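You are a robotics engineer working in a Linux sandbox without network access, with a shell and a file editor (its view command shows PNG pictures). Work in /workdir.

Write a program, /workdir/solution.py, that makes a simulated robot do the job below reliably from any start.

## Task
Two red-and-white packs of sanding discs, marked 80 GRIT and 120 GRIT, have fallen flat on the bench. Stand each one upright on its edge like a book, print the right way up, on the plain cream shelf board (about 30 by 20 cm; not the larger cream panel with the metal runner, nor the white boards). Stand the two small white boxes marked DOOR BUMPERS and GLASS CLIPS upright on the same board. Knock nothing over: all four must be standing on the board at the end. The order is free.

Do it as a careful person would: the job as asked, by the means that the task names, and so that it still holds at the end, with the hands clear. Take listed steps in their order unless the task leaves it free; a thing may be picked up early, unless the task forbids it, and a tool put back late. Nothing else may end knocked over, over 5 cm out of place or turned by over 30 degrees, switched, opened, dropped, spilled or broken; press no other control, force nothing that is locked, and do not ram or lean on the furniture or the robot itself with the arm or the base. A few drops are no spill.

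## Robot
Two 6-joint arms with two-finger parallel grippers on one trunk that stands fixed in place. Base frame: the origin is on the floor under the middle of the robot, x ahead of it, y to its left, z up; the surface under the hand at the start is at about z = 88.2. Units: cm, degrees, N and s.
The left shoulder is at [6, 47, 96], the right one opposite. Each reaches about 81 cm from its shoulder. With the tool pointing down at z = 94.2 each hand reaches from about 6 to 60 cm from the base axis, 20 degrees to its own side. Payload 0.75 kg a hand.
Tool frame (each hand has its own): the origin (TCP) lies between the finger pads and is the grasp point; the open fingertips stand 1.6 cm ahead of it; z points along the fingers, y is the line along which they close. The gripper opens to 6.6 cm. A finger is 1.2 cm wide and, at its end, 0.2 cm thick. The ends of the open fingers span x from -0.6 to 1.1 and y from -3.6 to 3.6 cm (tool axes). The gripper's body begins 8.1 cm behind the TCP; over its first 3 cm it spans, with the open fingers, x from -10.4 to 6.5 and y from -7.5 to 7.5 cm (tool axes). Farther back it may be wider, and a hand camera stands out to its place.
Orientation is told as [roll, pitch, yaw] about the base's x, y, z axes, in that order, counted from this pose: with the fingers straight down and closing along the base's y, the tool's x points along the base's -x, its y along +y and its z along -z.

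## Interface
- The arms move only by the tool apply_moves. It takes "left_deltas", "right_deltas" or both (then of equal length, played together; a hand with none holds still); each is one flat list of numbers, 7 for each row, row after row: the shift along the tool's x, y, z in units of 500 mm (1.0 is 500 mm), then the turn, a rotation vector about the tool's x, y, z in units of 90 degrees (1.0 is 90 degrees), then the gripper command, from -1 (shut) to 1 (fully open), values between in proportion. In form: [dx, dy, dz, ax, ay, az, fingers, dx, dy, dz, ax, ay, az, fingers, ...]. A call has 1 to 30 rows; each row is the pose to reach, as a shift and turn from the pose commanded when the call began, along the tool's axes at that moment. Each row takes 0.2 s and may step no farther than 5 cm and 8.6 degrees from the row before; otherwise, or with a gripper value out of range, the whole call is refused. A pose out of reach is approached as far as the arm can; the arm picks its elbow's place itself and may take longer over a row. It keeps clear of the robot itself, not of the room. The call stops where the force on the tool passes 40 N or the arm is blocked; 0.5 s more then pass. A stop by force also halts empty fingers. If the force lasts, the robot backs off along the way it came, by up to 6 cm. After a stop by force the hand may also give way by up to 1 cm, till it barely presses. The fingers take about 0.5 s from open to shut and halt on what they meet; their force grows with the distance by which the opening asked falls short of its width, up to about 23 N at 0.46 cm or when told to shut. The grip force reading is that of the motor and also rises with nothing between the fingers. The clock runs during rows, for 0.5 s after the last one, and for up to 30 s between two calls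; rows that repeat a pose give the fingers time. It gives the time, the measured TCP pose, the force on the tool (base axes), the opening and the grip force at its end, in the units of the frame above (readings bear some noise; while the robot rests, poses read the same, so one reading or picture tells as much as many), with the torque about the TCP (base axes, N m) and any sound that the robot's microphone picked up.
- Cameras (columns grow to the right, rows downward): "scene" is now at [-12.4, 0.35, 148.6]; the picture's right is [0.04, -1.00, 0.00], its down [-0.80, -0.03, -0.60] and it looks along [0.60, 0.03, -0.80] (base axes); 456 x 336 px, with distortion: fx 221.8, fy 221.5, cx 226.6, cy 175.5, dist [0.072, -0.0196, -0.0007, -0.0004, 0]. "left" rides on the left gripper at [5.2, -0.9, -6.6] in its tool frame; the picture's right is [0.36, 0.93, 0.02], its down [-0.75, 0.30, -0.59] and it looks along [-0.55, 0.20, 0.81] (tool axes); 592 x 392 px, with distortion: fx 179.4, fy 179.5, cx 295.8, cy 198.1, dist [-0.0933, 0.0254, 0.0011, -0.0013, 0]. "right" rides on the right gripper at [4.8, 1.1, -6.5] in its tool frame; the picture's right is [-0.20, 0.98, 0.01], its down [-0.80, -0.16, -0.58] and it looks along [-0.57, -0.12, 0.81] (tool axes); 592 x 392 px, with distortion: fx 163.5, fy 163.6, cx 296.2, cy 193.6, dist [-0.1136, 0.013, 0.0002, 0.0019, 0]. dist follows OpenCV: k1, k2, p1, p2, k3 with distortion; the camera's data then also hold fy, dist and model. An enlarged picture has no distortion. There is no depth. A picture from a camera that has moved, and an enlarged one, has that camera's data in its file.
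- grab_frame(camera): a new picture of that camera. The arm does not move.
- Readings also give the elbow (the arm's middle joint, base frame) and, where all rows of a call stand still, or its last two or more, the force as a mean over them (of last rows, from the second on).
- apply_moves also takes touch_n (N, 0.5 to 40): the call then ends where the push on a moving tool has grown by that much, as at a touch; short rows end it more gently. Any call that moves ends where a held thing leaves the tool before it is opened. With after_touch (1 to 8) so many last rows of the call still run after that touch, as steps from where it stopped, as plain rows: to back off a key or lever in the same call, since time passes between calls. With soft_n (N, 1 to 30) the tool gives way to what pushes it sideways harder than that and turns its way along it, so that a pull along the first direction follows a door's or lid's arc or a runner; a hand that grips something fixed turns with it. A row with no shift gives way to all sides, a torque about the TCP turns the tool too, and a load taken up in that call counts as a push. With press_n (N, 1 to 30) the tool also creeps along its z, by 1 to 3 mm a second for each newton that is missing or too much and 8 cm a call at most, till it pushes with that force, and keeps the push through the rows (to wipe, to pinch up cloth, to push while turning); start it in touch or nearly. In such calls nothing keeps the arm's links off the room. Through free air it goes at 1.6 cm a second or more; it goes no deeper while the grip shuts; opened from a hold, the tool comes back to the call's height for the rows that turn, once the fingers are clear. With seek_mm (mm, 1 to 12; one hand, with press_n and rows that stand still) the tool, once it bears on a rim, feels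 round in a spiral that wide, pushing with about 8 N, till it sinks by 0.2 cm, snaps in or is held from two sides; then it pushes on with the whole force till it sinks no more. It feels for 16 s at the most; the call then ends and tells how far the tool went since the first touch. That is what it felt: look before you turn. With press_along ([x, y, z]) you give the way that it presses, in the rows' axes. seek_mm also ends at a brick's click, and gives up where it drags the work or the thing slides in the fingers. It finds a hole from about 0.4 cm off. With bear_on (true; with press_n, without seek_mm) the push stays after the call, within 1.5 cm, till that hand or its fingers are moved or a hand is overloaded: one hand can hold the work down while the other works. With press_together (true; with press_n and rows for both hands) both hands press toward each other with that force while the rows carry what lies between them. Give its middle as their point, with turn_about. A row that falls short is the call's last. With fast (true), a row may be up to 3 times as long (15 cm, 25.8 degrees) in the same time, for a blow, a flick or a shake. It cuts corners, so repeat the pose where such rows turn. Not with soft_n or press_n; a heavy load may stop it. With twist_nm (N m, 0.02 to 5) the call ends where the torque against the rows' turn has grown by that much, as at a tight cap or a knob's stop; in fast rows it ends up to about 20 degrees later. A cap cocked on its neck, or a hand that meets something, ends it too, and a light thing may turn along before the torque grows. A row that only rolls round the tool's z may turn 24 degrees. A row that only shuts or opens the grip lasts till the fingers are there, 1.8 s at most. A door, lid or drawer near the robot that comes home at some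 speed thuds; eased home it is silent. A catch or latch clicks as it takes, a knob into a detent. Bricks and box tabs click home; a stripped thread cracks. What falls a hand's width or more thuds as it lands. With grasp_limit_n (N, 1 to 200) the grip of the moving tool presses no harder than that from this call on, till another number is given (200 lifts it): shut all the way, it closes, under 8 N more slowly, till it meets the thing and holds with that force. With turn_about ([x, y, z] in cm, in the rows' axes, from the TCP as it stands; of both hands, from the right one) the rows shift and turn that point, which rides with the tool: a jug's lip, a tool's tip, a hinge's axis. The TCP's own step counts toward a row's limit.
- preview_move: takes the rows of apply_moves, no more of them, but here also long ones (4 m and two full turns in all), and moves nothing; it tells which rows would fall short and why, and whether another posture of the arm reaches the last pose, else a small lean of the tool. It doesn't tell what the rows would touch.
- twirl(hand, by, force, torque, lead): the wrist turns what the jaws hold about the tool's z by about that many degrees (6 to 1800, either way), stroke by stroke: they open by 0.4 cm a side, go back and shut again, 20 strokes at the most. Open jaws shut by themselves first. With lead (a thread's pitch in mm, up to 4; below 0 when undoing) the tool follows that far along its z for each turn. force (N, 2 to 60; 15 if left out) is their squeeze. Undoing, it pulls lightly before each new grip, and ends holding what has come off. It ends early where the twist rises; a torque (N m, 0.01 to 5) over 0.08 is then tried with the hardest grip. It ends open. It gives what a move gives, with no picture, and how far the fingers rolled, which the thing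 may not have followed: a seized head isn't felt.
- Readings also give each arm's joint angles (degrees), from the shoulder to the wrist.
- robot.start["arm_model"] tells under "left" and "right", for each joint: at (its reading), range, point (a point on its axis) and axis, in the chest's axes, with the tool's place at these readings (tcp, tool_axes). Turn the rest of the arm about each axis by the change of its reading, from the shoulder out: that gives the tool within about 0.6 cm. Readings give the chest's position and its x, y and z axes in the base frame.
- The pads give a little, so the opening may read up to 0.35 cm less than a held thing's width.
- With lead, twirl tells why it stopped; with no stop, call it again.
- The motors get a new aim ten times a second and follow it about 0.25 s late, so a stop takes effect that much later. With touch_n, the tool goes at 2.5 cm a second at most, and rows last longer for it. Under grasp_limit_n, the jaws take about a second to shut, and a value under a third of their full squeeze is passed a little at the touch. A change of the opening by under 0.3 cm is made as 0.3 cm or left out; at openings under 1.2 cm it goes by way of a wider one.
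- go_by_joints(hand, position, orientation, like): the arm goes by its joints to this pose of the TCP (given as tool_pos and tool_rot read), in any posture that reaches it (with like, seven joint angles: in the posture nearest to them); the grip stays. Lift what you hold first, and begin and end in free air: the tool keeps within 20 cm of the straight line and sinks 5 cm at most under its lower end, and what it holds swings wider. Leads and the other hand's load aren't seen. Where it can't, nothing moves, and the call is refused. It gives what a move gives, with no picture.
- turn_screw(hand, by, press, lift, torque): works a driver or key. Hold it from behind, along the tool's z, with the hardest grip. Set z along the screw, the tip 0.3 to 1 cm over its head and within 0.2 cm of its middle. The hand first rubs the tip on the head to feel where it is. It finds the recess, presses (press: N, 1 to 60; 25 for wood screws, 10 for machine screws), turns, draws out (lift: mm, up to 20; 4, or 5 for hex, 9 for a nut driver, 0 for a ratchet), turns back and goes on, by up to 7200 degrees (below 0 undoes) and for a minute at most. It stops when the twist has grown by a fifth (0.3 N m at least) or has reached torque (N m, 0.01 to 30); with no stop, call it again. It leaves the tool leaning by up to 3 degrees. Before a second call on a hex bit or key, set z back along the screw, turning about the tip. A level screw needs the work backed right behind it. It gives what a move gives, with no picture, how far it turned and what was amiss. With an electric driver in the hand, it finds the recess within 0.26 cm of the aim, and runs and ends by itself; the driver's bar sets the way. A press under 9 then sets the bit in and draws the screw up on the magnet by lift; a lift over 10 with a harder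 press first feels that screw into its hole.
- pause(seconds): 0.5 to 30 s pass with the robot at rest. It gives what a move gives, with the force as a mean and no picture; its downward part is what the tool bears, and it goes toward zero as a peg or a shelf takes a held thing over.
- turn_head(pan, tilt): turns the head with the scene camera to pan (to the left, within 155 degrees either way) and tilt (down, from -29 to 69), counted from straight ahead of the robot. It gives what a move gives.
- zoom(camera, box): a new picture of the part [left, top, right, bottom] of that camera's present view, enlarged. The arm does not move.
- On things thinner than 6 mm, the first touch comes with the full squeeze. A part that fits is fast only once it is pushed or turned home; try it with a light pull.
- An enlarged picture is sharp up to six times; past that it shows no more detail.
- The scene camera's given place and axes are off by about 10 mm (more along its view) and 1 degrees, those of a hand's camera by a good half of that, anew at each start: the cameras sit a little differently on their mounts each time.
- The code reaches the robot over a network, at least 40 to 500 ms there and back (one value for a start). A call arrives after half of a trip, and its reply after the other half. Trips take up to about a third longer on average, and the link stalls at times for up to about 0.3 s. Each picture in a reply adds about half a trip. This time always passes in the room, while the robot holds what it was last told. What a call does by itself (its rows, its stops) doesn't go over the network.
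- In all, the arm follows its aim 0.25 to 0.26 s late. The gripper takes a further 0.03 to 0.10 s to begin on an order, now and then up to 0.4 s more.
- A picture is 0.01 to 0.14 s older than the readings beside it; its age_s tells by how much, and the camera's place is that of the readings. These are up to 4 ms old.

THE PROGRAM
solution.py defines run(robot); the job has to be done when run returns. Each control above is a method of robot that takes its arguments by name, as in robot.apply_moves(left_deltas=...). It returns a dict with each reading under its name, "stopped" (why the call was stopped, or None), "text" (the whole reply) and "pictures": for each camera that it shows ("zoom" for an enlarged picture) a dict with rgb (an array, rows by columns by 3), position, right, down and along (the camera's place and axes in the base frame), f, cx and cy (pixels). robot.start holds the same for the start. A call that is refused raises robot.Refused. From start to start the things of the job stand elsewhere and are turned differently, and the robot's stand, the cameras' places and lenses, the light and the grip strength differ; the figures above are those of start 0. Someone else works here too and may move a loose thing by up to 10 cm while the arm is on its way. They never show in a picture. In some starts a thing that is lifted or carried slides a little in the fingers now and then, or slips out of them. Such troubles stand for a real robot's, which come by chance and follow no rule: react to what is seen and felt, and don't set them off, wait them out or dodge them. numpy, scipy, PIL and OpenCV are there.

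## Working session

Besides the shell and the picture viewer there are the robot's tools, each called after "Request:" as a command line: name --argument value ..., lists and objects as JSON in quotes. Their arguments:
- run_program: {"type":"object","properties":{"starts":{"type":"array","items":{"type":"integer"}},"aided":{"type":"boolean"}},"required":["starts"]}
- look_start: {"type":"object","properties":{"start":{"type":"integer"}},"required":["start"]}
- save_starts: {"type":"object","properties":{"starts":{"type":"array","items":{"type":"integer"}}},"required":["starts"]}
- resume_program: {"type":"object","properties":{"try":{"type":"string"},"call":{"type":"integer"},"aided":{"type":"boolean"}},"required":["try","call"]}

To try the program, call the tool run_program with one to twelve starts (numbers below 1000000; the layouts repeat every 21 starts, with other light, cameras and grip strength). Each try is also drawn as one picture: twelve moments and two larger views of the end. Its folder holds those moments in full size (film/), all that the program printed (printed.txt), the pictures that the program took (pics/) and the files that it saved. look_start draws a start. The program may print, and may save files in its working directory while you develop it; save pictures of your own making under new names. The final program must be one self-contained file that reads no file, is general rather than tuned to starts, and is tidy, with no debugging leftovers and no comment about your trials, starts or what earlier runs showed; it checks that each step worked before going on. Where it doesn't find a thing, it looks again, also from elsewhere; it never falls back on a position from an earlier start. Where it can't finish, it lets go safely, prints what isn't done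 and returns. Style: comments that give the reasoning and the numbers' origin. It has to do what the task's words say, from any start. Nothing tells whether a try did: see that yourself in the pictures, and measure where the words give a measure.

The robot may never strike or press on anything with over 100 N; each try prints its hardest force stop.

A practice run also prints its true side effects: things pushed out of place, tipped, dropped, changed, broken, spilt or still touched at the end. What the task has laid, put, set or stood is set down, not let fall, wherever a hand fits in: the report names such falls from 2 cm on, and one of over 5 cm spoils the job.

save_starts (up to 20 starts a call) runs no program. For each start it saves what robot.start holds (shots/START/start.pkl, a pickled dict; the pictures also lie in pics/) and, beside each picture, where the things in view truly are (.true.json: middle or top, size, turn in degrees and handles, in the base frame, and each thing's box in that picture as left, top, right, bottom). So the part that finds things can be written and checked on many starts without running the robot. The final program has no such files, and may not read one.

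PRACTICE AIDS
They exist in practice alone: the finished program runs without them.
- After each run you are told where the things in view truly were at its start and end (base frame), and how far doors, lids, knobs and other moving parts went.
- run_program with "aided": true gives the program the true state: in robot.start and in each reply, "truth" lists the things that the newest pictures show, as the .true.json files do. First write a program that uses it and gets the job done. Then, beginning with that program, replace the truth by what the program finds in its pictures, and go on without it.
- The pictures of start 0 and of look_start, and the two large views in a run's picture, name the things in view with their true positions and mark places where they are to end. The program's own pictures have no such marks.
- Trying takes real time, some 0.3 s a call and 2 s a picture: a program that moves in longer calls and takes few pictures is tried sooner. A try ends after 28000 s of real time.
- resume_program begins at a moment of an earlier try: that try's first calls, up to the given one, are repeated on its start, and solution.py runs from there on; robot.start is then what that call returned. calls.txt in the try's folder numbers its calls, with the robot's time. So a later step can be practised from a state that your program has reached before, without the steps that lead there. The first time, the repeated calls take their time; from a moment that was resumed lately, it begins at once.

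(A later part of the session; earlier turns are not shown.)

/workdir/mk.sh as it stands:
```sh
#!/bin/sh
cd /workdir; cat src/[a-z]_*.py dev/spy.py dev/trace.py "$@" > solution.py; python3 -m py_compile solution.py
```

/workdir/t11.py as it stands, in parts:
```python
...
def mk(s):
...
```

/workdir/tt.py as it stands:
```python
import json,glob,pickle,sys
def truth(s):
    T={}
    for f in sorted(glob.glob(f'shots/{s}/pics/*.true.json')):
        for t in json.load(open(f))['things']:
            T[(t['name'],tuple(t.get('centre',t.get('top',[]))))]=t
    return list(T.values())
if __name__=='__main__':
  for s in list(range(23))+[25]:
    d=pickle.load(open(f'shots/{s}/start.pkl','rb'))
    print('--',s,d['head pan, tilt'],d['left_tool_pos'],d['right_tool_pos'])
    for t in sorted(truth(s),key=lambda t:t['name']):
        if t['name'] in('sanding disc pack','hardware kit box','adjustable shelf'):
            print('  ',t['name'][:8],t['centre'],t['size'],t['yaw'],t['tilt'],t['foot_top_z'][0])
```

Request:
run_program --starts '[0,1,4]'

```text
start 0: the program ran to its end; ended at 357 s after 221 calls; force stops 0; side effects: none; picture: runs/011_start0/film.png
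truly, at the start (base frame, cm): sanding disc pack middle [27.4, 27.3, 89.8], turned -73.0 degrees; adjustable shelf middle [38.8, -1.0, 89.1], turned 95.0 degrees; sanding disc pack middle [28.4, -27.9, 89.8], turned -88.0 degrees; hardware kit box middle [43.8, -24.6, 94.1], turned -91.0 degrees; hardware kit box middle [57.2, 21.5, 94.1], turned -32.0 degrees; hinge mounting plate middle [60.5, -5.6, 90.3], slid to -0.0 (shut 0.0, open 1.2); impact driver direction switch middle [64.6, -39.3, 111.3], turned to -25.0 degrees (shut -25.0, open 25.0); impact driver middle [69.1, -38.4, 101.8], turned 12.0 degrees; cabinet side panel middle [68.7, -10.2, 89.1], turned -88.0 degrees; impact driver trigger middle [68.7, -38.5, 103.0], slid to -0.0 (shut 0.0, open 0.8)
truly, at the end (base frame, cm): 
truly, parts that move: hinge mounting plate slides from 0 (shut) to 12 (open) mm: -0 at the start, -0 to -0 on the way, -0 at the end; impact driver direction switch turns from -25 (shut) to 25 (open) degrees: -25 at the start, -25 to -25 on the way, -25 at the end; impact driver trigger slides from 0 (shut) to 8 (open) mm: -0 at the start, -0 to -0 on the way, -0 at the end; toggle clamp lever turns from 0 (shut) to 80 (open) degrees: 80 at the start, 80 to 80 on the way, 80 at the end; cordless drill direction switch turns from -25 (shut) to 25 (open) degrees: -25 at the start, -25 to -25 on the way, -25 at the end; front hinge plate screw slides from 0 (shut) to 12 (open) mm: 0 at the start, 0 to 0 on the way, 0 at the end; drawer runner rail slides from 0 (shut) to 12 (open) mm: -0 at the start, -0 to -0 on the way, -0 at the end; back hinge plate screw slides from 0 (shut) to 12 (open) mm: 0 at the start, 0 to 0 on the way, 0 at the end
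The pack of sanding discs: it has moved.

start 1: the program ran to its end; ended at 456 s after 261 calls; force stops 0; side effects: none; picture: runs/011_start1/film.png
truly, at the start (base frame, cm): sanding disc pack middle [33.2, 23.6, 90.3], turned -96.0 degrees; adjustable shelf middle [39.5, -3.4, 89.6], turned 90.0 degrees; sanding disc pack middle [27.6, -30.1, 90.3], turned -96.0 degrees; hardware kit box middle [63.9, 17.3, 93.8], turned -27.0 degrees; hardware kit box middle [44.6, -29.9, 93.8], turned 135.0 degrees; hinge mounting plate middle [66.0, -4.9, 90.8], slid to -0.0 (shut 0.0, open 1.2); impact driver middle [66.9, -46.8, 102.3], turned 4.0 degrees
truly, at the end (base frame, cm): sanding disc pack middle [38.7, 8.8, 97.4], turned -179.0 degrees; adjustable shelf middle [39.5, -2.9, 89.6], turned 90.0 degrees; sanding disc pack middle [39.6, -14.3, 97.4], turned -180.0 degrees; hardware kit box middle [44.3, -3.0, 95.6], turned -89.0 degrees; hardware kit box middle [33.3, 0.1, 95.6], turned -90.0 degrees; impact driver direction switch middle [62.3, -47.1, 111.8], turned to -25.0 degrees (shut -25.0, open 25.0); cabinet knob middle [48.7, -64.9, 90.1], turned -132.0 degrees; carpenter pencil middle [43.0, 71.7, 89.1], turned -128.0 degrees; impact driver middle [66.9, -46.8, 102.3], turned 4.0 degrees; cabinet knob middle [56.5, -55.7, 90.1], turned -143.0 degrees; bar pull middle [52.1, 71.1, 89.3], turned -102.0 degrees; slab drawer front middle [29.8, -82.6, 89.7], turned -100.0 degrees; cordless drill middle [75.2, 47.0, 102.3], turned -10.0 degrees; battery pack middle [64.9, -46.9, 91.2], turned 4.0 degrees; battery pack middle [64.4, -64.6, 91.2], turned -4.0 degrees
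truly, parts that move: hinge mounting plate slides from 0 (shut) to 12 (open) mm: -0 at the start, -0 to -0 on the way, -0 at the end; impact driver direction switch turns from -25 (shut) to 25 (open) degrees: -25 at the start, -25 to -25 on the way, -25 at the end; cordless drill direction switch turns from -25 (shut) to 25 (open) degrees: -25 at the start, -25 to -25 on the way, -25 at the end; impact driver trigger slides from 0 (shut) to 8 (open) mm: -0 at the start, -0 to -0 on the way, -0 at the end; toggle clamp lever turns from 0 (shut) to 80 (open) degrees: 80 at the start, 80 to 80 on the way, 80 at the end; drawer runner rail slides from 0 (shut) to 12 (open) mm: -0 at the start, -0 to -0 on the way, -0 at the end; front hinge plate screw slides from 0 (shut) to 12 (open) mm: 0 at the start, 0 to 0 on the way, 0 at the end; cordless drill trigger slides from 0 (shut) to 8 (open) mm: -0 at the start, -0 to -0 on the way, -0 at the end
The small box: there is no way to bring it onto the board.
The small box: there is no way to bring it onto the board.
The small box: there is no way to bring it onto the board.
The small box: there is no way to bring it onto the board.
The small box: it has moved.

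start 4: the program ran to its end; ended at 268 s after 166 calls; force stops 0; side effects: none; picture: runs/011_start4/film.png
truly, at the start (base frame, cm): sanding disc pack middle [27.8, 18.8, 88.6], turned -91.0 degrees; adjustable shelf middle [34.0, -6.5, 88.1], turned 91.0 degrees; sanding disc pack middle [26.7, -35.2, 88.6], turned -91.0 degrees; hardware kit box middle [42.5, -29.2, 92.3], turned -70.0 degrees; hardware kit box middle [54.3, 19.9, 92.3], turned 4.0 degrees; hinge mounting plate middle [58.3, -15.6, 89.3], slid to -0.0 (shut 0.0, open 1.2); cabinet side panel middle [67.3, -18.6, 88.1], turned -77.0 degrees
truly, at the end (base frame, cm): 
truly, parts that move: hinge mounting plate slides from 0 (shut) to 12 (open) mm: -0 at the start, -0 to -0 on the way, -0 at the end; cordless drill direction switch turns from -25 (shut) to 25 (open) degrees: -25 at the start, -25 to -25 on the way, -25 at the end; impact driver direction switch turns from -25 (shut) to 25 (open) degrees: -25 at the start, -25 to -25 on the way, -25 at the end; toggle clamp lever turns from 0 (shut) to 80 (open) degrees: 80 at the start, 80 to 80 on the way, 80 at the end; left runner screw slides from 0 (shut) to 12 (open) mm: 12 at the start, 12 to 12 on the way, 12 at the end; left dowel slides from 0 (shut) to 14 (open) mm: -0 at the start, -0 to -0 on the way, -0 at the end; drawer runner rail slides from 0 (shut) to 12 (open) mm: -0 at the start, -0 to -0 on the way, -0 at the end; front hinge plate screw slides from 0 (shut) to 12 (open) mm: 0 at the start, 0 to 0 on the way, 0 at the end
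The pack of sanding discs: the arm fell short.
```

View /workdir/runs/011_start0/film.png

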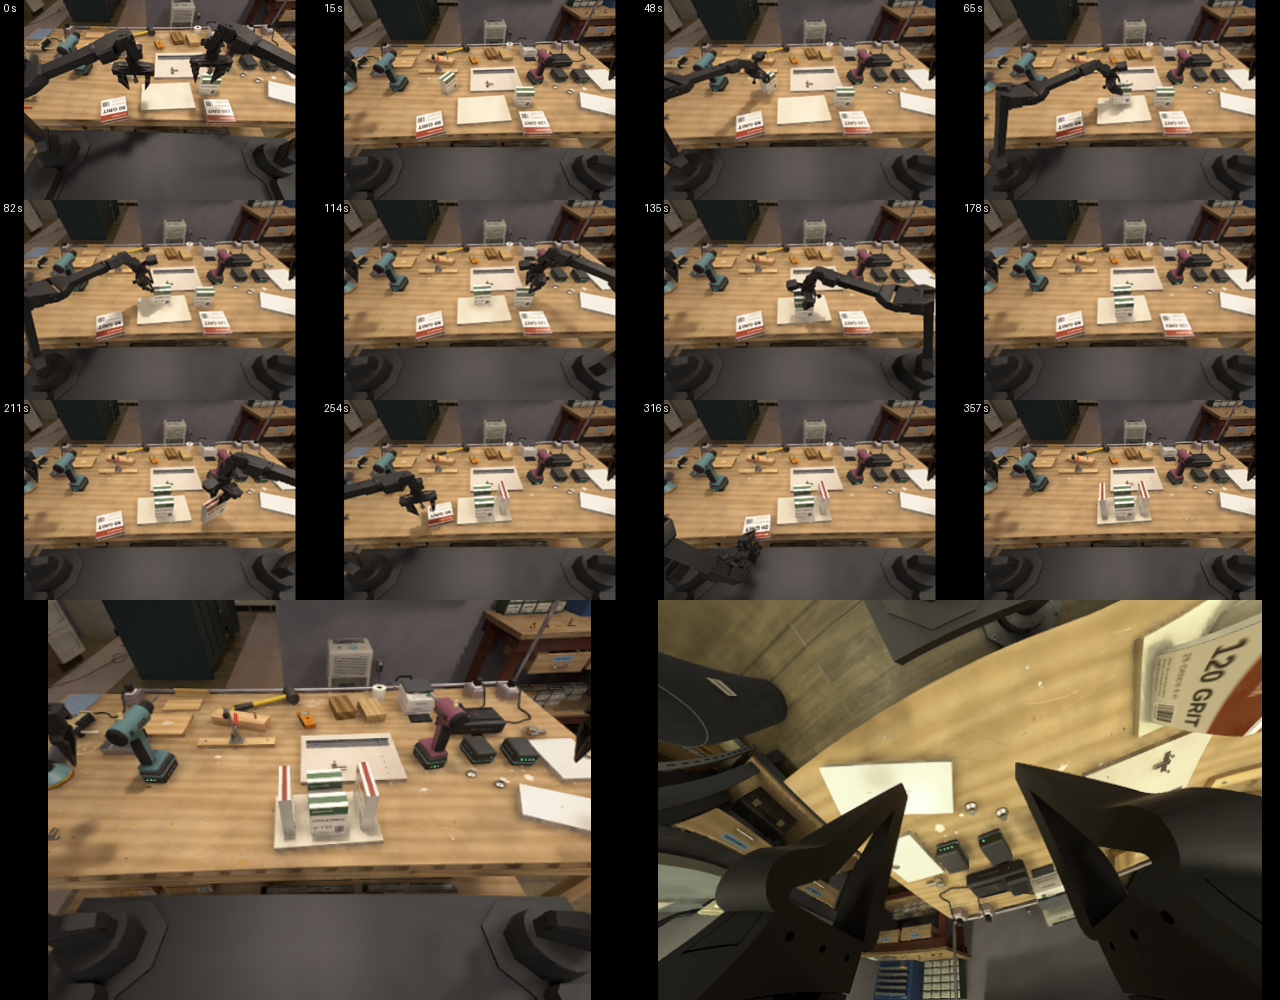

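```bash
cd /workdir
sed -n '1,46p' runs/011_start0/log.txt | cut -c1-150; tail -1 runs/011_start0/log.txt
```

```text
[0]   fit_mount 1.00
[0]   fit_mount 1.00
[8]   find_board True
[8]   find_edge True
[9]   find <pack  [28.08 26.73 89.06] yaw -73.0 up [-0.  1.  0.]>[13.27  2.98 13.88]
[10]   find <pack  [ 28.99 -28.71  89.08] yaw -88.6 up [-0.  1.  0.]>[13.3   3.02 13.84]
[11]   find <small [ 44.42 -25.36  93.43] yaw -90.5 up [-0. -0.  1.]>[ 9.65  5.38 11.73]
[12]   find <small [57.98 20.91 93.44] yaw 148.1 up [0. 0. 1.]>[ 9.65  5.37 11.73]
[12]   plan_placing (<left slant -35 tip [0.   0.87] pitch 90 cost 0.6>, [44.14 -1.23 95.24] yaw 94.7 up [0. 0. 1.], arr(19, 4, 4))
[12] > stand_on_board  <small [57.98 20.91 93.44] yaw 148.1 up [0. 0. 1.]> <left slant -35 tip [0.   0.87] pitch 90 cost 0.6> [44.14 -1.23 95.24] yaw 
[12] > take  <small [57.98 20.91 93.44] yaw 148.1 up [0. 0. 1.]> <left slant -35 tip [0.   0.87] pitch 90 cost 0.6>
[14]   fit_near hand small support 0.92 [-1.11  0.66  0.7 ] [-1.   1.3 -0.9]
[15]   fit_near scene small support 0.93 [-0.01  0.    0.  ] [ 0.1 -0.   0. ]
[16]   move [-0.24  0.04 -0.07] [0.3 0.5 0.1] F [ 3.5 -1.6  7.4] w 6.59 q [-23.  11.  89.  -9.  47.  13.]
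[17]   step_to [ 0.06  0.01 -0.34] [ 0.3  0.  -0.1] F [-4.2  0.   3.2] w 6.59 z 101.48
[18]   step_to [ 0.09  0.09 -0.32] [-0.4  0.2 -0.2] F [-8.7  2.4 -1.8] w 6.59 z 101.49
[19]   step_to [ 0.01  0.19 -0.41] [0.2 0.5 0.5] F [-10.7   6.3  -5.9] w 6.59 z 101.40
[20]   step_to [-0.04  0.04 -0.37] [0.3 0.4 0. ] F [-5.   1.9 -2.5] w 6.59 z 101.44
[21]   fit_near hand small support 0.96 [ 0.05  0.01 -0.14] [ 0.5  0.1 -0.2]
[22]   fit_near scene small support 0.99 [-0.01  0.    0.  ] [ 0.1 -0.   0. ]
[23]   step_to [ 0.09 -0.05  0.2 ] [-0.1 -0.3  0. ] F [-11.2   5.9  -6.6] w 6.59 z 102.01
[24]   step_to [ 0.08 -0.09  0.2 ] [-0.1 -0.3  0. ] F [1.4 0.9 1.1] w 6.59 z 102.01
[25]   step_to [ 0.13 -0.1   0.21] [-0.2 -0.5  0.1] F [ 3.2 -1.4  1.7] w 6.59 z 102.02
[26]   step_to [ 0.02 -0.15  0.16] [-0.3 -0.2 -0.5] F [ 7.4 -4.5  3.3] w 6.59 z 101.97
[27]   step_to [-0.31  0.29  0.35] [0.1 0.1 0.1] F [-3.2  1.7  2.9] w 6.59 z 100.97
[28]   step_to [-0.08  0.1  -0.42] [ 0.4  0.6 -0. ] F [-14.2   7.   -2.8] w 6.59 z 98.99
[29]   step_to [0.   0.01 0.11] [-0.1 -0.2  0.1] F [-13.2   6.8  -1.1] w 6.59 z 98.33
[30]   step_to [ 0.03  0.16 -0.12] [0.1 0.3 0.1] F [-13.    6.9  -0.9] w 6.59 z 96.89
[31]   step_to [-0.07 -0.07 -0.01] [0.  0.2 0. ] F [-14.3   7.4  -0.1] w 6.59 z 95.80
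[32]   grip F [-3.9  3.5  3.1] w 5.29
[33]   move [ 0.    0.05 -1.91] [1.  1.9 0.1] F [ -0.8  -0.3 -12.9] w 5.29 q [-24.  22.  81.  -7.  46.  12.]
[34]   move [ 0.07  0.45 -0.34] [0.7 0.1 0.3] F [-18.1  16.6  -8.9] w 5.29 q [-43.  32.  62. -27.  63.  50.]
[35]   fit_near scene small support 0.98 [-0.4   0.07 -0.45] [ 0.6  0.2 -0.8]
[36]   step_to [ 0.01  0.03 -0.17] [ 0.2  0.1 -0.2] F [-19.2  17.5  -9.5] w 5.29 z 99.89
[37]   step_to [-0.07 -0.1  -0.14] [ 0.1  0.2 -0.1] F [-12.8  12.7  -6.7] w 5.29 z 99.92
[38]   step_to [-0.03 -0.12 -0.12] [ 0.   0.1 -0.2] F [ 3.2 -1.4  0.3] w 5.29 z 99.94
[39]   step_to [ 0.09 -0.14 -0.18] [-0.2 -0.1  0.1] F [11.3 -8.9  3. ] w 5.29 z 99.88
[40]   fit_near scene small support 0.98 [-0.01 -0.01 -0.02] [-0. -0.  0.]
[41]   step_to [-0.06 -0.07 -0.3 ] [0.2 0.3 0.1] F [-3.   3.1 -5.9] w 5.29 z 99.78
[42]   step_to [-0.09 -0.02 -0.34] [0.4 0.4 0. ] F [ 2.5 -2.4 -3.8] w 5.29 z 99.74
[43]   step_to [-0.05  0.01 -0.22] [ 0.3  0.1 -0.1] F [ 6.3 -6.4 -1.8] w 5.29 z 99.86
[44]   step_to [ 0.07 -0.11  0.  ] [-0.1 -0.1 -0. ] F [ 14.6 -14.9   1.4] w 5.29 z 100.08
[44] > lower_till_borne left [44.47 -0.63 98.08] yaw 95.4 up [-0.58  0.   -0.81]
[45]   step_to [ 0.06 -0.08  0.13] [-0.2 -0.2 -0.3] F [ 14.9 -15.2   2.1] w 5.29 z 99.51
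[46]   step_to [-0.03  0.02  0.02] [ 0.1  0.2 -0.2] F [ 16.  -14.5   2.1] w 5.29 z 99.10
[47]   step_to [ 0.   0.1 -0.1] [0.1 0.2 0. ] F [ 15.1 -15.8   2. ] w 5.29 z 98.68
real 482.4884946346283 cpu 28.148884345
```

```bash
cd /workdir; sed -n '47,175p' runs/011_start0/log.txt | cut -c1-125 | grep -v 'fit_near scene.*0\. *\] \[' | sed 's/step_to/s/; s/  */ /g'
```

```text
[48] s [0.21 0.06 0. ] [-0.1 -0.2 0.5] F [ 14.7 -12.5 1.2] w 5.29 z 98.48
[49] s [0.19 0.06 0.01] [-0.1 -0.2 0.5] F [ 16.4 -14.1 2. ] w 5.29 z 98.19
[50] s [0.09 0.03 0.3 ] [-0.3 -0.4 0.1] F [ 4.1 -4.2 -3.4] w 5.29 z 98.18
[51] s [0.07 0.03 0.6 ] [-0.4 -0.4 -0. ] F [ 4.8 -3.1 -0.9] w 5.29 z 98.18
[52] s [0.04 0.01 0.89] [-0.7 -0.4 0.1] F [ 6.9 -4.9 4.2] w 5.29 z 98.17
[53] s [0.04 0.01 1.17] [-1.2 -0.7 0.1] F [ 4.4 -1.8 7.8] w 5.29 z 98.15
[54] grip F [-5.5 5. -2.7] w 6.59
[55] move [ 0.18 0.02 -1.17] [ 1. 0.7 -0.2] F [ 16.4 -14.9 3. ] w 6.59 q [-40. 24. 68. -29. 65. 53.]
[59] plan_placing (<right slant -14 tip [0. 0.87] pitch 90 cost 0.1>, [34.57 -2.02 95.23] yaw -85.3 up [0. 0. 1.], arr(22
[59] > stand_on_board <small [ 44.42 -25.36 93.43] yaw -90.5 up [-0. -0. 1.]> <right slant -14 tip [0. 0.87] pitch 90 co
[59] > take <small [ 44.42 -25.36 93.43] yaw -90.5 up [-0. -0. 1.]> <right slant -14 tip [0. 0.87] pitch 90 cost 0.1>
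[61] fit_near hand small support 0.96 [-0.61 -0.04 0.38] [-2.6 0.7 -2.7]
[63] move [ 0.03 -0.01 -0.19] [-0.1 0.3 0. ] F [ 2.6 -0.1 5. ] w 6.59 q [ 24. 11. 84. 11. 81. -65.]
[64] s [ 0.02 0. -0.33] [-0.2 0.4 -0.1] F [ 2.2 -1.1 2. ] w 6.59 z 101.61
[65] s [-0.03 -0.01 -0.54] [-0.3 0.4 -0.2] F [10.6 3.8 5.4] w 6.59 z 101.40
[66] s [-0.13 -0.03 -0.53] [-0.4 0.7 0.2] F [-2.9 -0.6 -7.9] w 6.59 z 101.41
[67] s [ 0.01 0.09 -0.17] [-0.1 0.3 0.1] F [ 0.5 0.5 -7.4] w 6.59 z 101.76
[68] fit_near hand small support 0.97 [-0.02 0.02 0.01] [-0.4 -0.2 -0.1]
[70] s [ 0.08 -0.11 0.09] [-0. -0.1 0.1] F [ 9. 2. -1.5] w 6.59 z 102.03
[71] s [0.09 0.01 0.15] [ 0.3 -0.1 -0.2] F [12.1 5. 2.5] w 6.59 z 102.09
[72] s [ 0.07 0.02 -0.01] [ 0.3 -0.1 -0.3] F [15.5 5.2 4.3] w 6.59 z 101.93
[73] s [-0.04 0.07 0.57] [ 0.1 -0.7 0.1] F [10.7 4.3 5.1] w 6.59 z 101.31
[74] s [-0.1 -0.05 0.62] [ 0.2 -1. -0.2] F [3.8 0.5 5.5] w 6.59 z 100.15
[75] s [-0.07 -0.03 0.27] [-0.1 -0. 0. ] F [2.6 0.2 6.4] w 6.59 z 98.60
[76] s [ 0.09 -0.05 -0.06] [-0. -0.2 0.2] F [ 2.6 -0.5 6.4] w 6.59 z 97.08
[77] s [ 0.1 -0. -0.02] [0.1 0.2 0.1] F [ 2. -0.7 5.2] w 6.59 z 95.92
[78] grip F [6. 1.5 7.3] w 5.29
[79] move [ 0.14 -0.13 -1.06] [-0.7 0.9 -0. ] F [ 1.3 1.2 -11.6] w 5.29 q [ 26. 13. 86. 10. 76. -63.]
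[80] move [ 0.07 -0.18 -0.16] [-0.3 0.4 0.1] F [-11.1 -18.2 -9.2] w 5.29 q [ 56. 30. 59. 7. 82. -37.]
[81] fit_near scene small support 0.89 [-0.22 0.26 0.51] [ 0.4 -0.7 0.1]
[82] s [-0.16 0.14 0.31] [ 0.3 -0.4 0.1] F [-0.5 -1.8 1.1] w 5.29 z 99.53
[83] s [-0. 0.02 0.06] [-0. -0.4 0. ] F [0.4 2.5 2.8] w 5.29 z 99.28
[84] fit_near scene small support 0.91 [ 0.05 0. -0.11] [-0.2 0.2 -0.1]
[84] > lower_till_borne right [34.77 -2.31 97.33] yaw -85.4 up [-0.24 0.01 -0.97]
[85] s [ 0.05 -0.04 -0.07] [-0.4 0.3 -0. ] F [1.5 3.1 3.6] w 5.29 z 98.56
[86] s [ 0.1 0.01 -0.29] [-0.2 0.2 -0.1] F [3.8 6. 3.7] w 5.29 z 98.04
[87] s [ 0.1 -0.02 -0.36] [-0.3 0.2 -0.2] F [ 9.5 13. 7.7] w 5.29 z 97.67
[88] s [ 0.08 -0.02 -0.07] [-0.1 0.1 -0.2] F [10.5 14.8 8.7] w 5.29 z 97.66
[89] s [ 0.01 -0.04 0.26] [ 0.3 -0.2 -0.2] F [7. 7.8 6.3] w 5.29 z 97.69
[90] s [ 0.02 -0.04 0.55] [ 0.6 -0.4 -0.1] F [ 0.2 -1.3 4.1] w 5.29 z 97.69
[91] s [ 0.01 -0.03 0.85] [ 0.6 -0.4 -0.1] F [ 1.7 -1. 9.4] w 5.29 z 97.69
[92] s [0.06 0.08 1.1 ] [ 1. -0.6 0.3] F [-1.5 -5.8 15.5] w 5.29 z 97.63
[93] grip F [1.9 1.2 6.4] w 6.59
[94] move [ 0.1 0.05 -0.9 ] [-0.9 0.5 0. ] F [-0.2 0.4 -7.3] w 6.59 q [ 54. 29. 55. 7. 88. -38.]
[97] > slide <pack [ 28.99 -28.71 89.08] yaw -88.6 up [-0. 1. 0.]> [ 27.12 -28.76 89.08] yaw -88.4 up [0. 1. 0.]
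[97] plan_sliding (right, [-0. 3.11 -2.15] yaw 155.6 up [ 1. -0. -0.], arr(3, 4, 4))
[99] fit_near hand pack support 0.99 [ 0.04 -0.21 0.25] [-0.6 0.7 0.1]
[101] move [-0.08 0.07 0.14] [-0.1 0. -0.1] F [0.4 1.3 6.6] w 6.59 q [ 39. -3. 117. -2. 68. 40.]
[102] s [ 0.03 -0. -0.16] [-0.1 0.1 -0.1] F [0.8 1.8 6.4] w 6.59 z 93.03
[103] s [-0.02 -0.03 -0.25] [-0.1 0.1 0.4] F [3. 2.8 5.2] w 6.59 z 92.94
[104] s [-0. -0.08 -0.26] [-0.2 0.1 0.3] F [-2.8 -1.2 -2.3] w 6.59 z 92.93
[105] s [-0.09 -0.17 -0.21] [-0.3 0.5 0.2] F [-4.8 -3.2 -5.6] w 6.59 z 92.98
[106] fit_near hand pack support 0.99 [-0. 0.05 -0.15] [-0.2 -0.1 0.1]
[108] s [-0.06 -0.2 -0.02] [-0.3 0.6 -0.5] F [-3.3 -3.7 -3.7] w 6.59 z 93.17
[109] s [0.01 0.09 0. ] [ 0. -0. -0.2] F [-0.9 -1.1 -1.6] w 6.59 z 93.19
[110] s [0.21 0.23 0.49] [ 0.7 -0.9 -0.2] F [2.3 3.1 4.5] w 6.59 z 92.88
[112] move [0.53 0.04 0.11] [ 0.9 -1.6 0.3] F [12.4 5.3 6.9] w 6.59 q [ 40. -5. 122. -3. 63. 42.]
[113] move [-0.05 0.04 -0.55] [ 0.2 -0. -0. ] F [ 1. 0.8 -8.5] w 6.59 q [ 40. -7. 119. -3. 68. 42.]
[116] plan_placing (<right slant 14 tip [0. 3.72] pitch 12 cost 1.3>, [ 40.24 -12.39 96.29] yaw 4.7 up [0. 0. 1.], arr(5
[116] > stand_on_board <pack [ 27.38 -28.98 89.08] yaw -88.7 up [ 0. 1. -0.]> <right slant 14 tip [0. 3.72] pitch 12 co
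[116] > take <pack [ 27.38 -28.98 89.08] yaw -88.7 up [ 0. 1. -0.]> <right slant 14 tip [0. 3.72] pitch 12 cost 1.3>
[119] fit_near hand pack support 0.98 [-0.2 0.28 -0.16] [1.5 0.5 0.3]
[121] move [-0.02 0.01 -0.02] [ 0.2 -0. -0.2] F [-2.9 1.8 5.7] w 6.59 q [ 106. 16. 141. -61. 91. -109.]
[122] fit_near hand pack support 0.95 [-0.06 0.08 -0.05] [0.6 0.2 0.2]
[124] s [ 0.01 0.04 -0.08] [-0. 0.1 0.1] F [-3.2 3.2 3.8] w 6.59 z 90.40
[125] s [ 0.03 -0.07 -0.04] [-0. 0.1 0.1] F [-3.3 4.4 2.3] w 6.59 z 90.15
[126] s [0.06 0.2 0.07] [0.3 0.1 0.1] F [-2.4 3. 5.6] w 6.59 z 89.97
[127] move [ 0.01 0.11 -0.07] [ 0.3 0.5 -0.1] F [ 0.6 0.6 -10.9] w 6.59 q [ 97. 12. 145. -70. 87. -110.]
[128] grip F [-0.2 4. -3.1] w 3.11
[129] move [-0.08 0.24 -0.09] [0.6 0.5 0.1] F [ 3.2 -0.5 -11.6] w 3.11 q [ 98. 3. 144. -69. 91. -119.]
[131] move [-0.11 -0.04 0.18] [0.3 0.1 0.1] F [-10.6 -14.9 -8.9] w 3.11 q [ 51. 19. 67. -12. 84. 50.]
[132] fit_near scene pack support 0.87 [ 0.14 0.22 -0.23] [-0.3 -0.1 -0.1]
[133] s [ 0.01 0.21 -0.06] [ 0.1 -0. -0.2] F [0.3 1.2 1.2] w 3.11 z 103.81
[134] s [-0.01 0.05 -0.44] [-0.4 0.4 -0.2] F [6.4 9.5 5. ] w 3.11 z 103.43
[135] s [ 0.01 0.07 -0.44] [-0.4 0.2 0.3] F [ 8.8 12.2 5. ] w 3.11 z 103.43
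[136] s [ 0.03 -0.01 -0.38] [-0.5 0.3 0.3] F [-2.6 -2. -9. ] w 3.11 z 103.49
[137] fit_near scene pack support 0.86 [-0.47 0.08 0.59] [ 0.1 -0.6 -0.2]
[138] s [-0.19 -0.18 0.3 ] [-0.3 -0.2 -0.4] F [-5.2 -4.2 -6. ] w 3.11 z 103.58
[139] s [0.03 0.03 0.33] [ 0.6 -0.3 -0. ] F [1.5 3.5 1.6] w 3.11 z 103.61
[140] s [0.09 0.02 0.41] [ 0.8 -0.3 0. ] F [-2.1 -2.4 -1.9] w 3.11 z 103.69
[141] s [ 0.02 -0.11 0.39] [ 0.3 -0.2 0. ] F [0.3 0.2 2.3] w 3.11 z 103.67
[141] > lower_till_borne right [ 40.59 -12.71 101.28] yaw -175.0 up [-0.23 0. -0.97]
[142] s [ 0.12 -0.1 0.21] [-0.1 0. 0.1] F [1.3 0.9 4.7] w 3.11 z 102.79
[143] s [ 0.11 -0.01 0.05] [-0.1 0.1 -0. ] F [1.4 0.7 6. ] w 3.11 z 102.33
[144] s [-0.01 -0. -0.12] [-0.3 0.1 -0.2] F [3.7 2.5 7.8] w 3.11 z 101.86
[145] s [-0. 0.01 0.14] [ 0.2 -0.4 0. ] F [ 8.3 9.3 13.7] w 3.11 z 101.82
[146] grip F [2.8 2.7 5.5] w 6.59
[147] move [ 0.14 0.17 -0.78] [-0.6 0.7 0.2] F [ 1. -0.2 -8.3] w 6.59 q [ 52. 19. 62. -12. 90. 49.]
[150] > slide <pack [28.08 26.73 89.06] yaw -73.0 up [-0. 1. 0.]> [25.62 26.66 89.06] yaw -88.4 up [0. 1. 0.]
[150] plan_sliding (left, [ 0. 3.09 -2.15] yaw 166.1 up [ 1. -0. -0.], arr(5, 4, 4))
[152] fit_near hand pack support 0.99 [ 0.09 -0.51 0.13] [-1.2 0.4 0.2]
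[154] move [-0.05 -0.09 -0.01] [ 0.2 -0.1 -0. ] F [ 0.9 -2. 6.8] w 6.59 q [-38. -5. 120. -2. 66. -54.]
[155] fit_near hand pack support 0.00 [0.12 0.3 0.46] [ 0.4 -0. -0. ]
[156] TROUBLE in sight it has moved
[156] > get_clear left
[157] grip F [ 1.8 -1.9 6.8] w 6.59
[158] move [-0.05 -0.01 0.04] [-0. -0. 0.3] F [-1. -0.7 -9.5] w 6.59 q [-38. -9. 113. -2. 76. -54.]
[160] > get_clear right
[163] find <pack [35.28 22.55 89.06] yaw -73.7 up [-0. 1. 0.]>[13.27 2.98 13.88]
[163] > slide <pack [35.28 22.55 89.06] yaw -73.7 up [-0. 1. 0.]> [25.74 22.29 89.06] yaw -88.4 up [0. 1. 0.]
[163] plan_sliding (left, [-0. 3.09 -2.15] yaw 165.0 up [ 1. 0. -0.], arr(8, 4, 4))
[165] fit_near hand pack support 0.97 [-0.1 0. -0.02] [0.1 0.1 0.2]
[167] move [ 0.06 -0.09 -0.19] [0.2 0.1 0. ] F [ 1.3 -1.7 6.4] w 6.59 q [-36. 9. 102. -2. 70. -52.]
[168] s [ 0.02 0.18 -0.42] [ 0.4 0.3 -0. ] F [ 6.8 -4.8 4.2] w 6.59 z 92.73
[169] s [ 0. 0.16 -0.42] [0.3 0.4 0. ] F [ 4.3 -4.2 -2. ] w 6.59 z 92.73
[170] s [-0.14 0.14 -0.42] [0.3 0.7 0. ] F [10.4 -6.9 -1.8] w 6.59 z 92.73
[171] s [-0.2 0.03 -0.14] [0.2 0.4 0.1] F [ 1.1 0.2 -7.2] w 6.59 z 93.01
[172] fit_near hand pack support 1.00 [-0.03 -0.01 -0.02] [-0.3 -0.1 -0. ]
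[174] s [-0.11 -0.05 0. ] [0.1 0.3 0.2] F [ 1.1 -1.7 -5.5] w 6.59 z 93.16
[175] s [ 0.38 -0.35 0.78] [-0.7 -1.3 -0.4] F [ 9.2 -7.5 3.6] w 6.59 z 93.14
[177] move [ 0.46 -0.12 0.04] [-0.5 -0.9 -0.2] F [12.8 -7.7 9.8] w 6.59 q [-47. -2. 117. -2. 64. -48.]
[178] move [-0.02 -0.1 -0.68] [-0.1 -0.1 0.1] F [-0.5 1.2 -8.5] w 6.59 q [-47. -3. 115. -2. 68. -48.]
[183] find <pack [26.12 22.45 89.06] yaw -82.8 up [-0. 1. 0.]>[13.27 2.98 13.88]
```

```bash
cd /workdir && grep -v 'step_to\|  move\|> take\|> stand_on\|grip' runs/011_start1/log.txt | cut -c1-150 | head -36;  echo; grep -B6 -A12 '#' runs/011_start4/log.txt | cut -c1-220 | sed 's/  */ /g'; tail -qn1 runs/011_start[14]/log.txt
```

```text
[0]   fit_mount 1.00
[0]   fit_mount 1.00
[8]   find_board True
[8]   find_edge True
[9]   find <pack  [ 27.91 -30.3   89.83] yaw -95.8 up [0. 1. 0.]>[13.21  3.13 13.66]
[10]   find <pack  [33.42 23.61 89.77] yaw -95.6 up [0. 1. 0.]>[13.17  3.03 13.75]
[11]   find <small [64.28 17.4  93.3 ] yaw 153.7 up [0. 0. 1.]>[ 8.3   4.6  10.08]
[12]   find <small [ 44.91 -30.06  93.35] yaw -44.1 up [ 0. -0.  1.]>[ 8.34  4.64 10.17]
[12]   plan_placing (<left slant -42 tip [0.   0.04] pitch 90 cost 0.9>, [44.54 -3.47 95.1 ] yaw 90.0 up [0. 0. 1.], arr(21, 4, 4))
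[14]   fit_near hand small support 0.98 [-0.58 -0.05  0.81] [-1.8  0.1 -1.4]
[15]   fit_near scene small support 0.88 [-0.   -0.01 -0.  ] [ 0.1 -0.  -0.1]
[21]   fit_near hand small support 0.99 [ 0.06 -0.09 -0.13] [-0.2  0.1 -0.3]
[22]   fit_near scene small support 0.94 [-0.01 -0.   -0.  ] [ 0.1 -0.  -0.1]
[34]   fit_near scene small support 0.96 [-0.46  0.2  -0.07] [ 0.5 -0.   0.1]
[39]   fit_near scene small support 0.99 [-0.03  0.01  0.02] [-0.1  0.1 -0.2]
[39] > lower_till_borne left [45.02 -2.84 96.61] yaw 90.1 up [-0.68  0.   -0.74]
[52]   fit_near scene small support 0.99 [ 0.1  -0.09  0.  ] [-0.  -0.   0.5]
[52]   plan_placing (<right slant -7 tip [0.   0.09] pitch 90 cost 0.0>, [34.94 -3.47 95.15] yaw -90.0 up [0. 0. 1.], arr(20, 4, 4))
[54]   fit_near hand small support 0.98 [0.07 0.28 0.36] [-0.9 -1.  -6.2]
[55]   fit_near scene small support 0.99 [ 0.01 -0.01 -0.  ] [-0.  -0.  -0.1]
[58]   fit_near hand small support 1.00 [-0.03 -0.03 -0.06] [-0.  -0.8 -0.1]
[59]   fit_near scene small support 0.96 [ 0.   -0.01 -0.  ] [-0.  -0.  -0.1]
[72]   fit_near scene small support 0.00 [-0.82 -1.18 -0.79] [ 3.  -0.3 -0.7]
[74]   fit_near scene small support 0.00 [-0.87 -0.86 -0.35] [ 0.3 -2.7  0.1]
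[74] > lower_till_borne right [34.94 -4.02 96.78] yaw 90.0 up [ 0.12  0.   -0.99]
[90]   fit_near scene small support 0.00 [-1.28 -2.25 -0.  ] [-0.  -0.   0.2]
[93]   find <small [40.58  6.11 92.43] yaw -81.9 up [-1.  0.  0.]>[ 8.34  4.64 10.17]
[93] TROUBLE in plan_placing there is no way to bring it onto the board
[93] > get_clear left
[93] > get_clear right
[94]   fit_near scene small support 0.00 [-0.01 -0.48  0.  ] [-0. -0. -0.]
[97]   find <small [40.59  5.63 92.43] yaw -81.9 up [-1. -0.  0.]>[ 8.34  4.64 10.17]
[97] TROUBLE in plan_placing there is no way to bring it onto the board
[97] > get_clear left
[97] > get_clear right
[98]   fit_near scene small support 0.00 [-0.03  0.    0.  ] [-0.  -0.   0.1]

[107] > lower_till_borne left [ 32.48 3.69 104.29] yaw 0.9 up [ 0.24 0. -0.97]
[108] step_to [ 0.03 -0.04 0.2 ] [-0.2 -0.1 -0.1] F [ 3.7 -5. 6. ] w 2.72 z 105.79
[109] step_to [-0.18 -0.22 0.01] [-0.1 -0.1 -0.2] F [ 5.8 -14.3 12.3] w 2.72 z 105.30
[110] step_to [-0.16 -0.2 0.25] [-0.5 -0.4 -0.3] F [ 6.7 -18.1 15.7] w 2.72 z 105.25
[111] step_to [-0.16 -0.19 0.55] [-0.6 -0.4 -0.3] F [ 3.1 -15.7 16.2] w 2.72 z 105.25
[112] step_to [-0.14 -0.02 0.85] [-1. -0.4 -0.3] F [ 3.1 -17.2 23.5] w 2.72 z 105.24
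 # 113 apply_moves None [('left hand out of reach, approached as far as the arm can', "row 1 (row 1: the arm can't take that pose from this posture; short by 0.0 cm and 3.0 degrees)")]
[113] TROUBLE in play the arm fell short
[113] > get_clear left
[114] grip F [ 1.7 -7.1 4.9] w 6.6
[115] move [ 0.7 0.41 -2.3 ] [ 0.4 -0.1 -0.1] F [-3.2 7.4 -9.5] w 6.6 q [-64. 24. 57. 14. 90. 116.]
[118] > get_clear right
[119] fit_near scene pack support 0.92 [-0.43 -0.53 0. ] [ 0. -0. 0.4]
[119] > slide <pack [ 26.08 -35.88 90.09] yaw -91.3 up [-0. 1. 0.]> [ 24.48 -32.84 90.09] yaw -91.2 up [0. 1. 0.]
[119] plan_sliding (right, [ 0. 2.94 -2.15] yaw -7.4 up [ 1. 0. -0.], arr(4, 4, 4))
[121] fit_near hand pack support 0.92 [-0.02 0.16 0. ] [0.7 0.6 0.1]
[122] fit_near scene pack support 0.96 [ 0.01 0. -0. ] [-0. -0. -0.]
[123] move [ 0.1 -0.03 0.05] [ 0.1 -0.2 0. ] F [1.7 2.4 7.4] w 6.56 q [ 28. -13. 130. -1. 62. 28.]
[124] fit_near hand pack support 1.00 [ 0.03 -0. -0.05] [ 0.3 -0. 0.3]
real 630.3502817153931 cpu 66.005542807
real 373.915461063385 cpu 33.19461599
```

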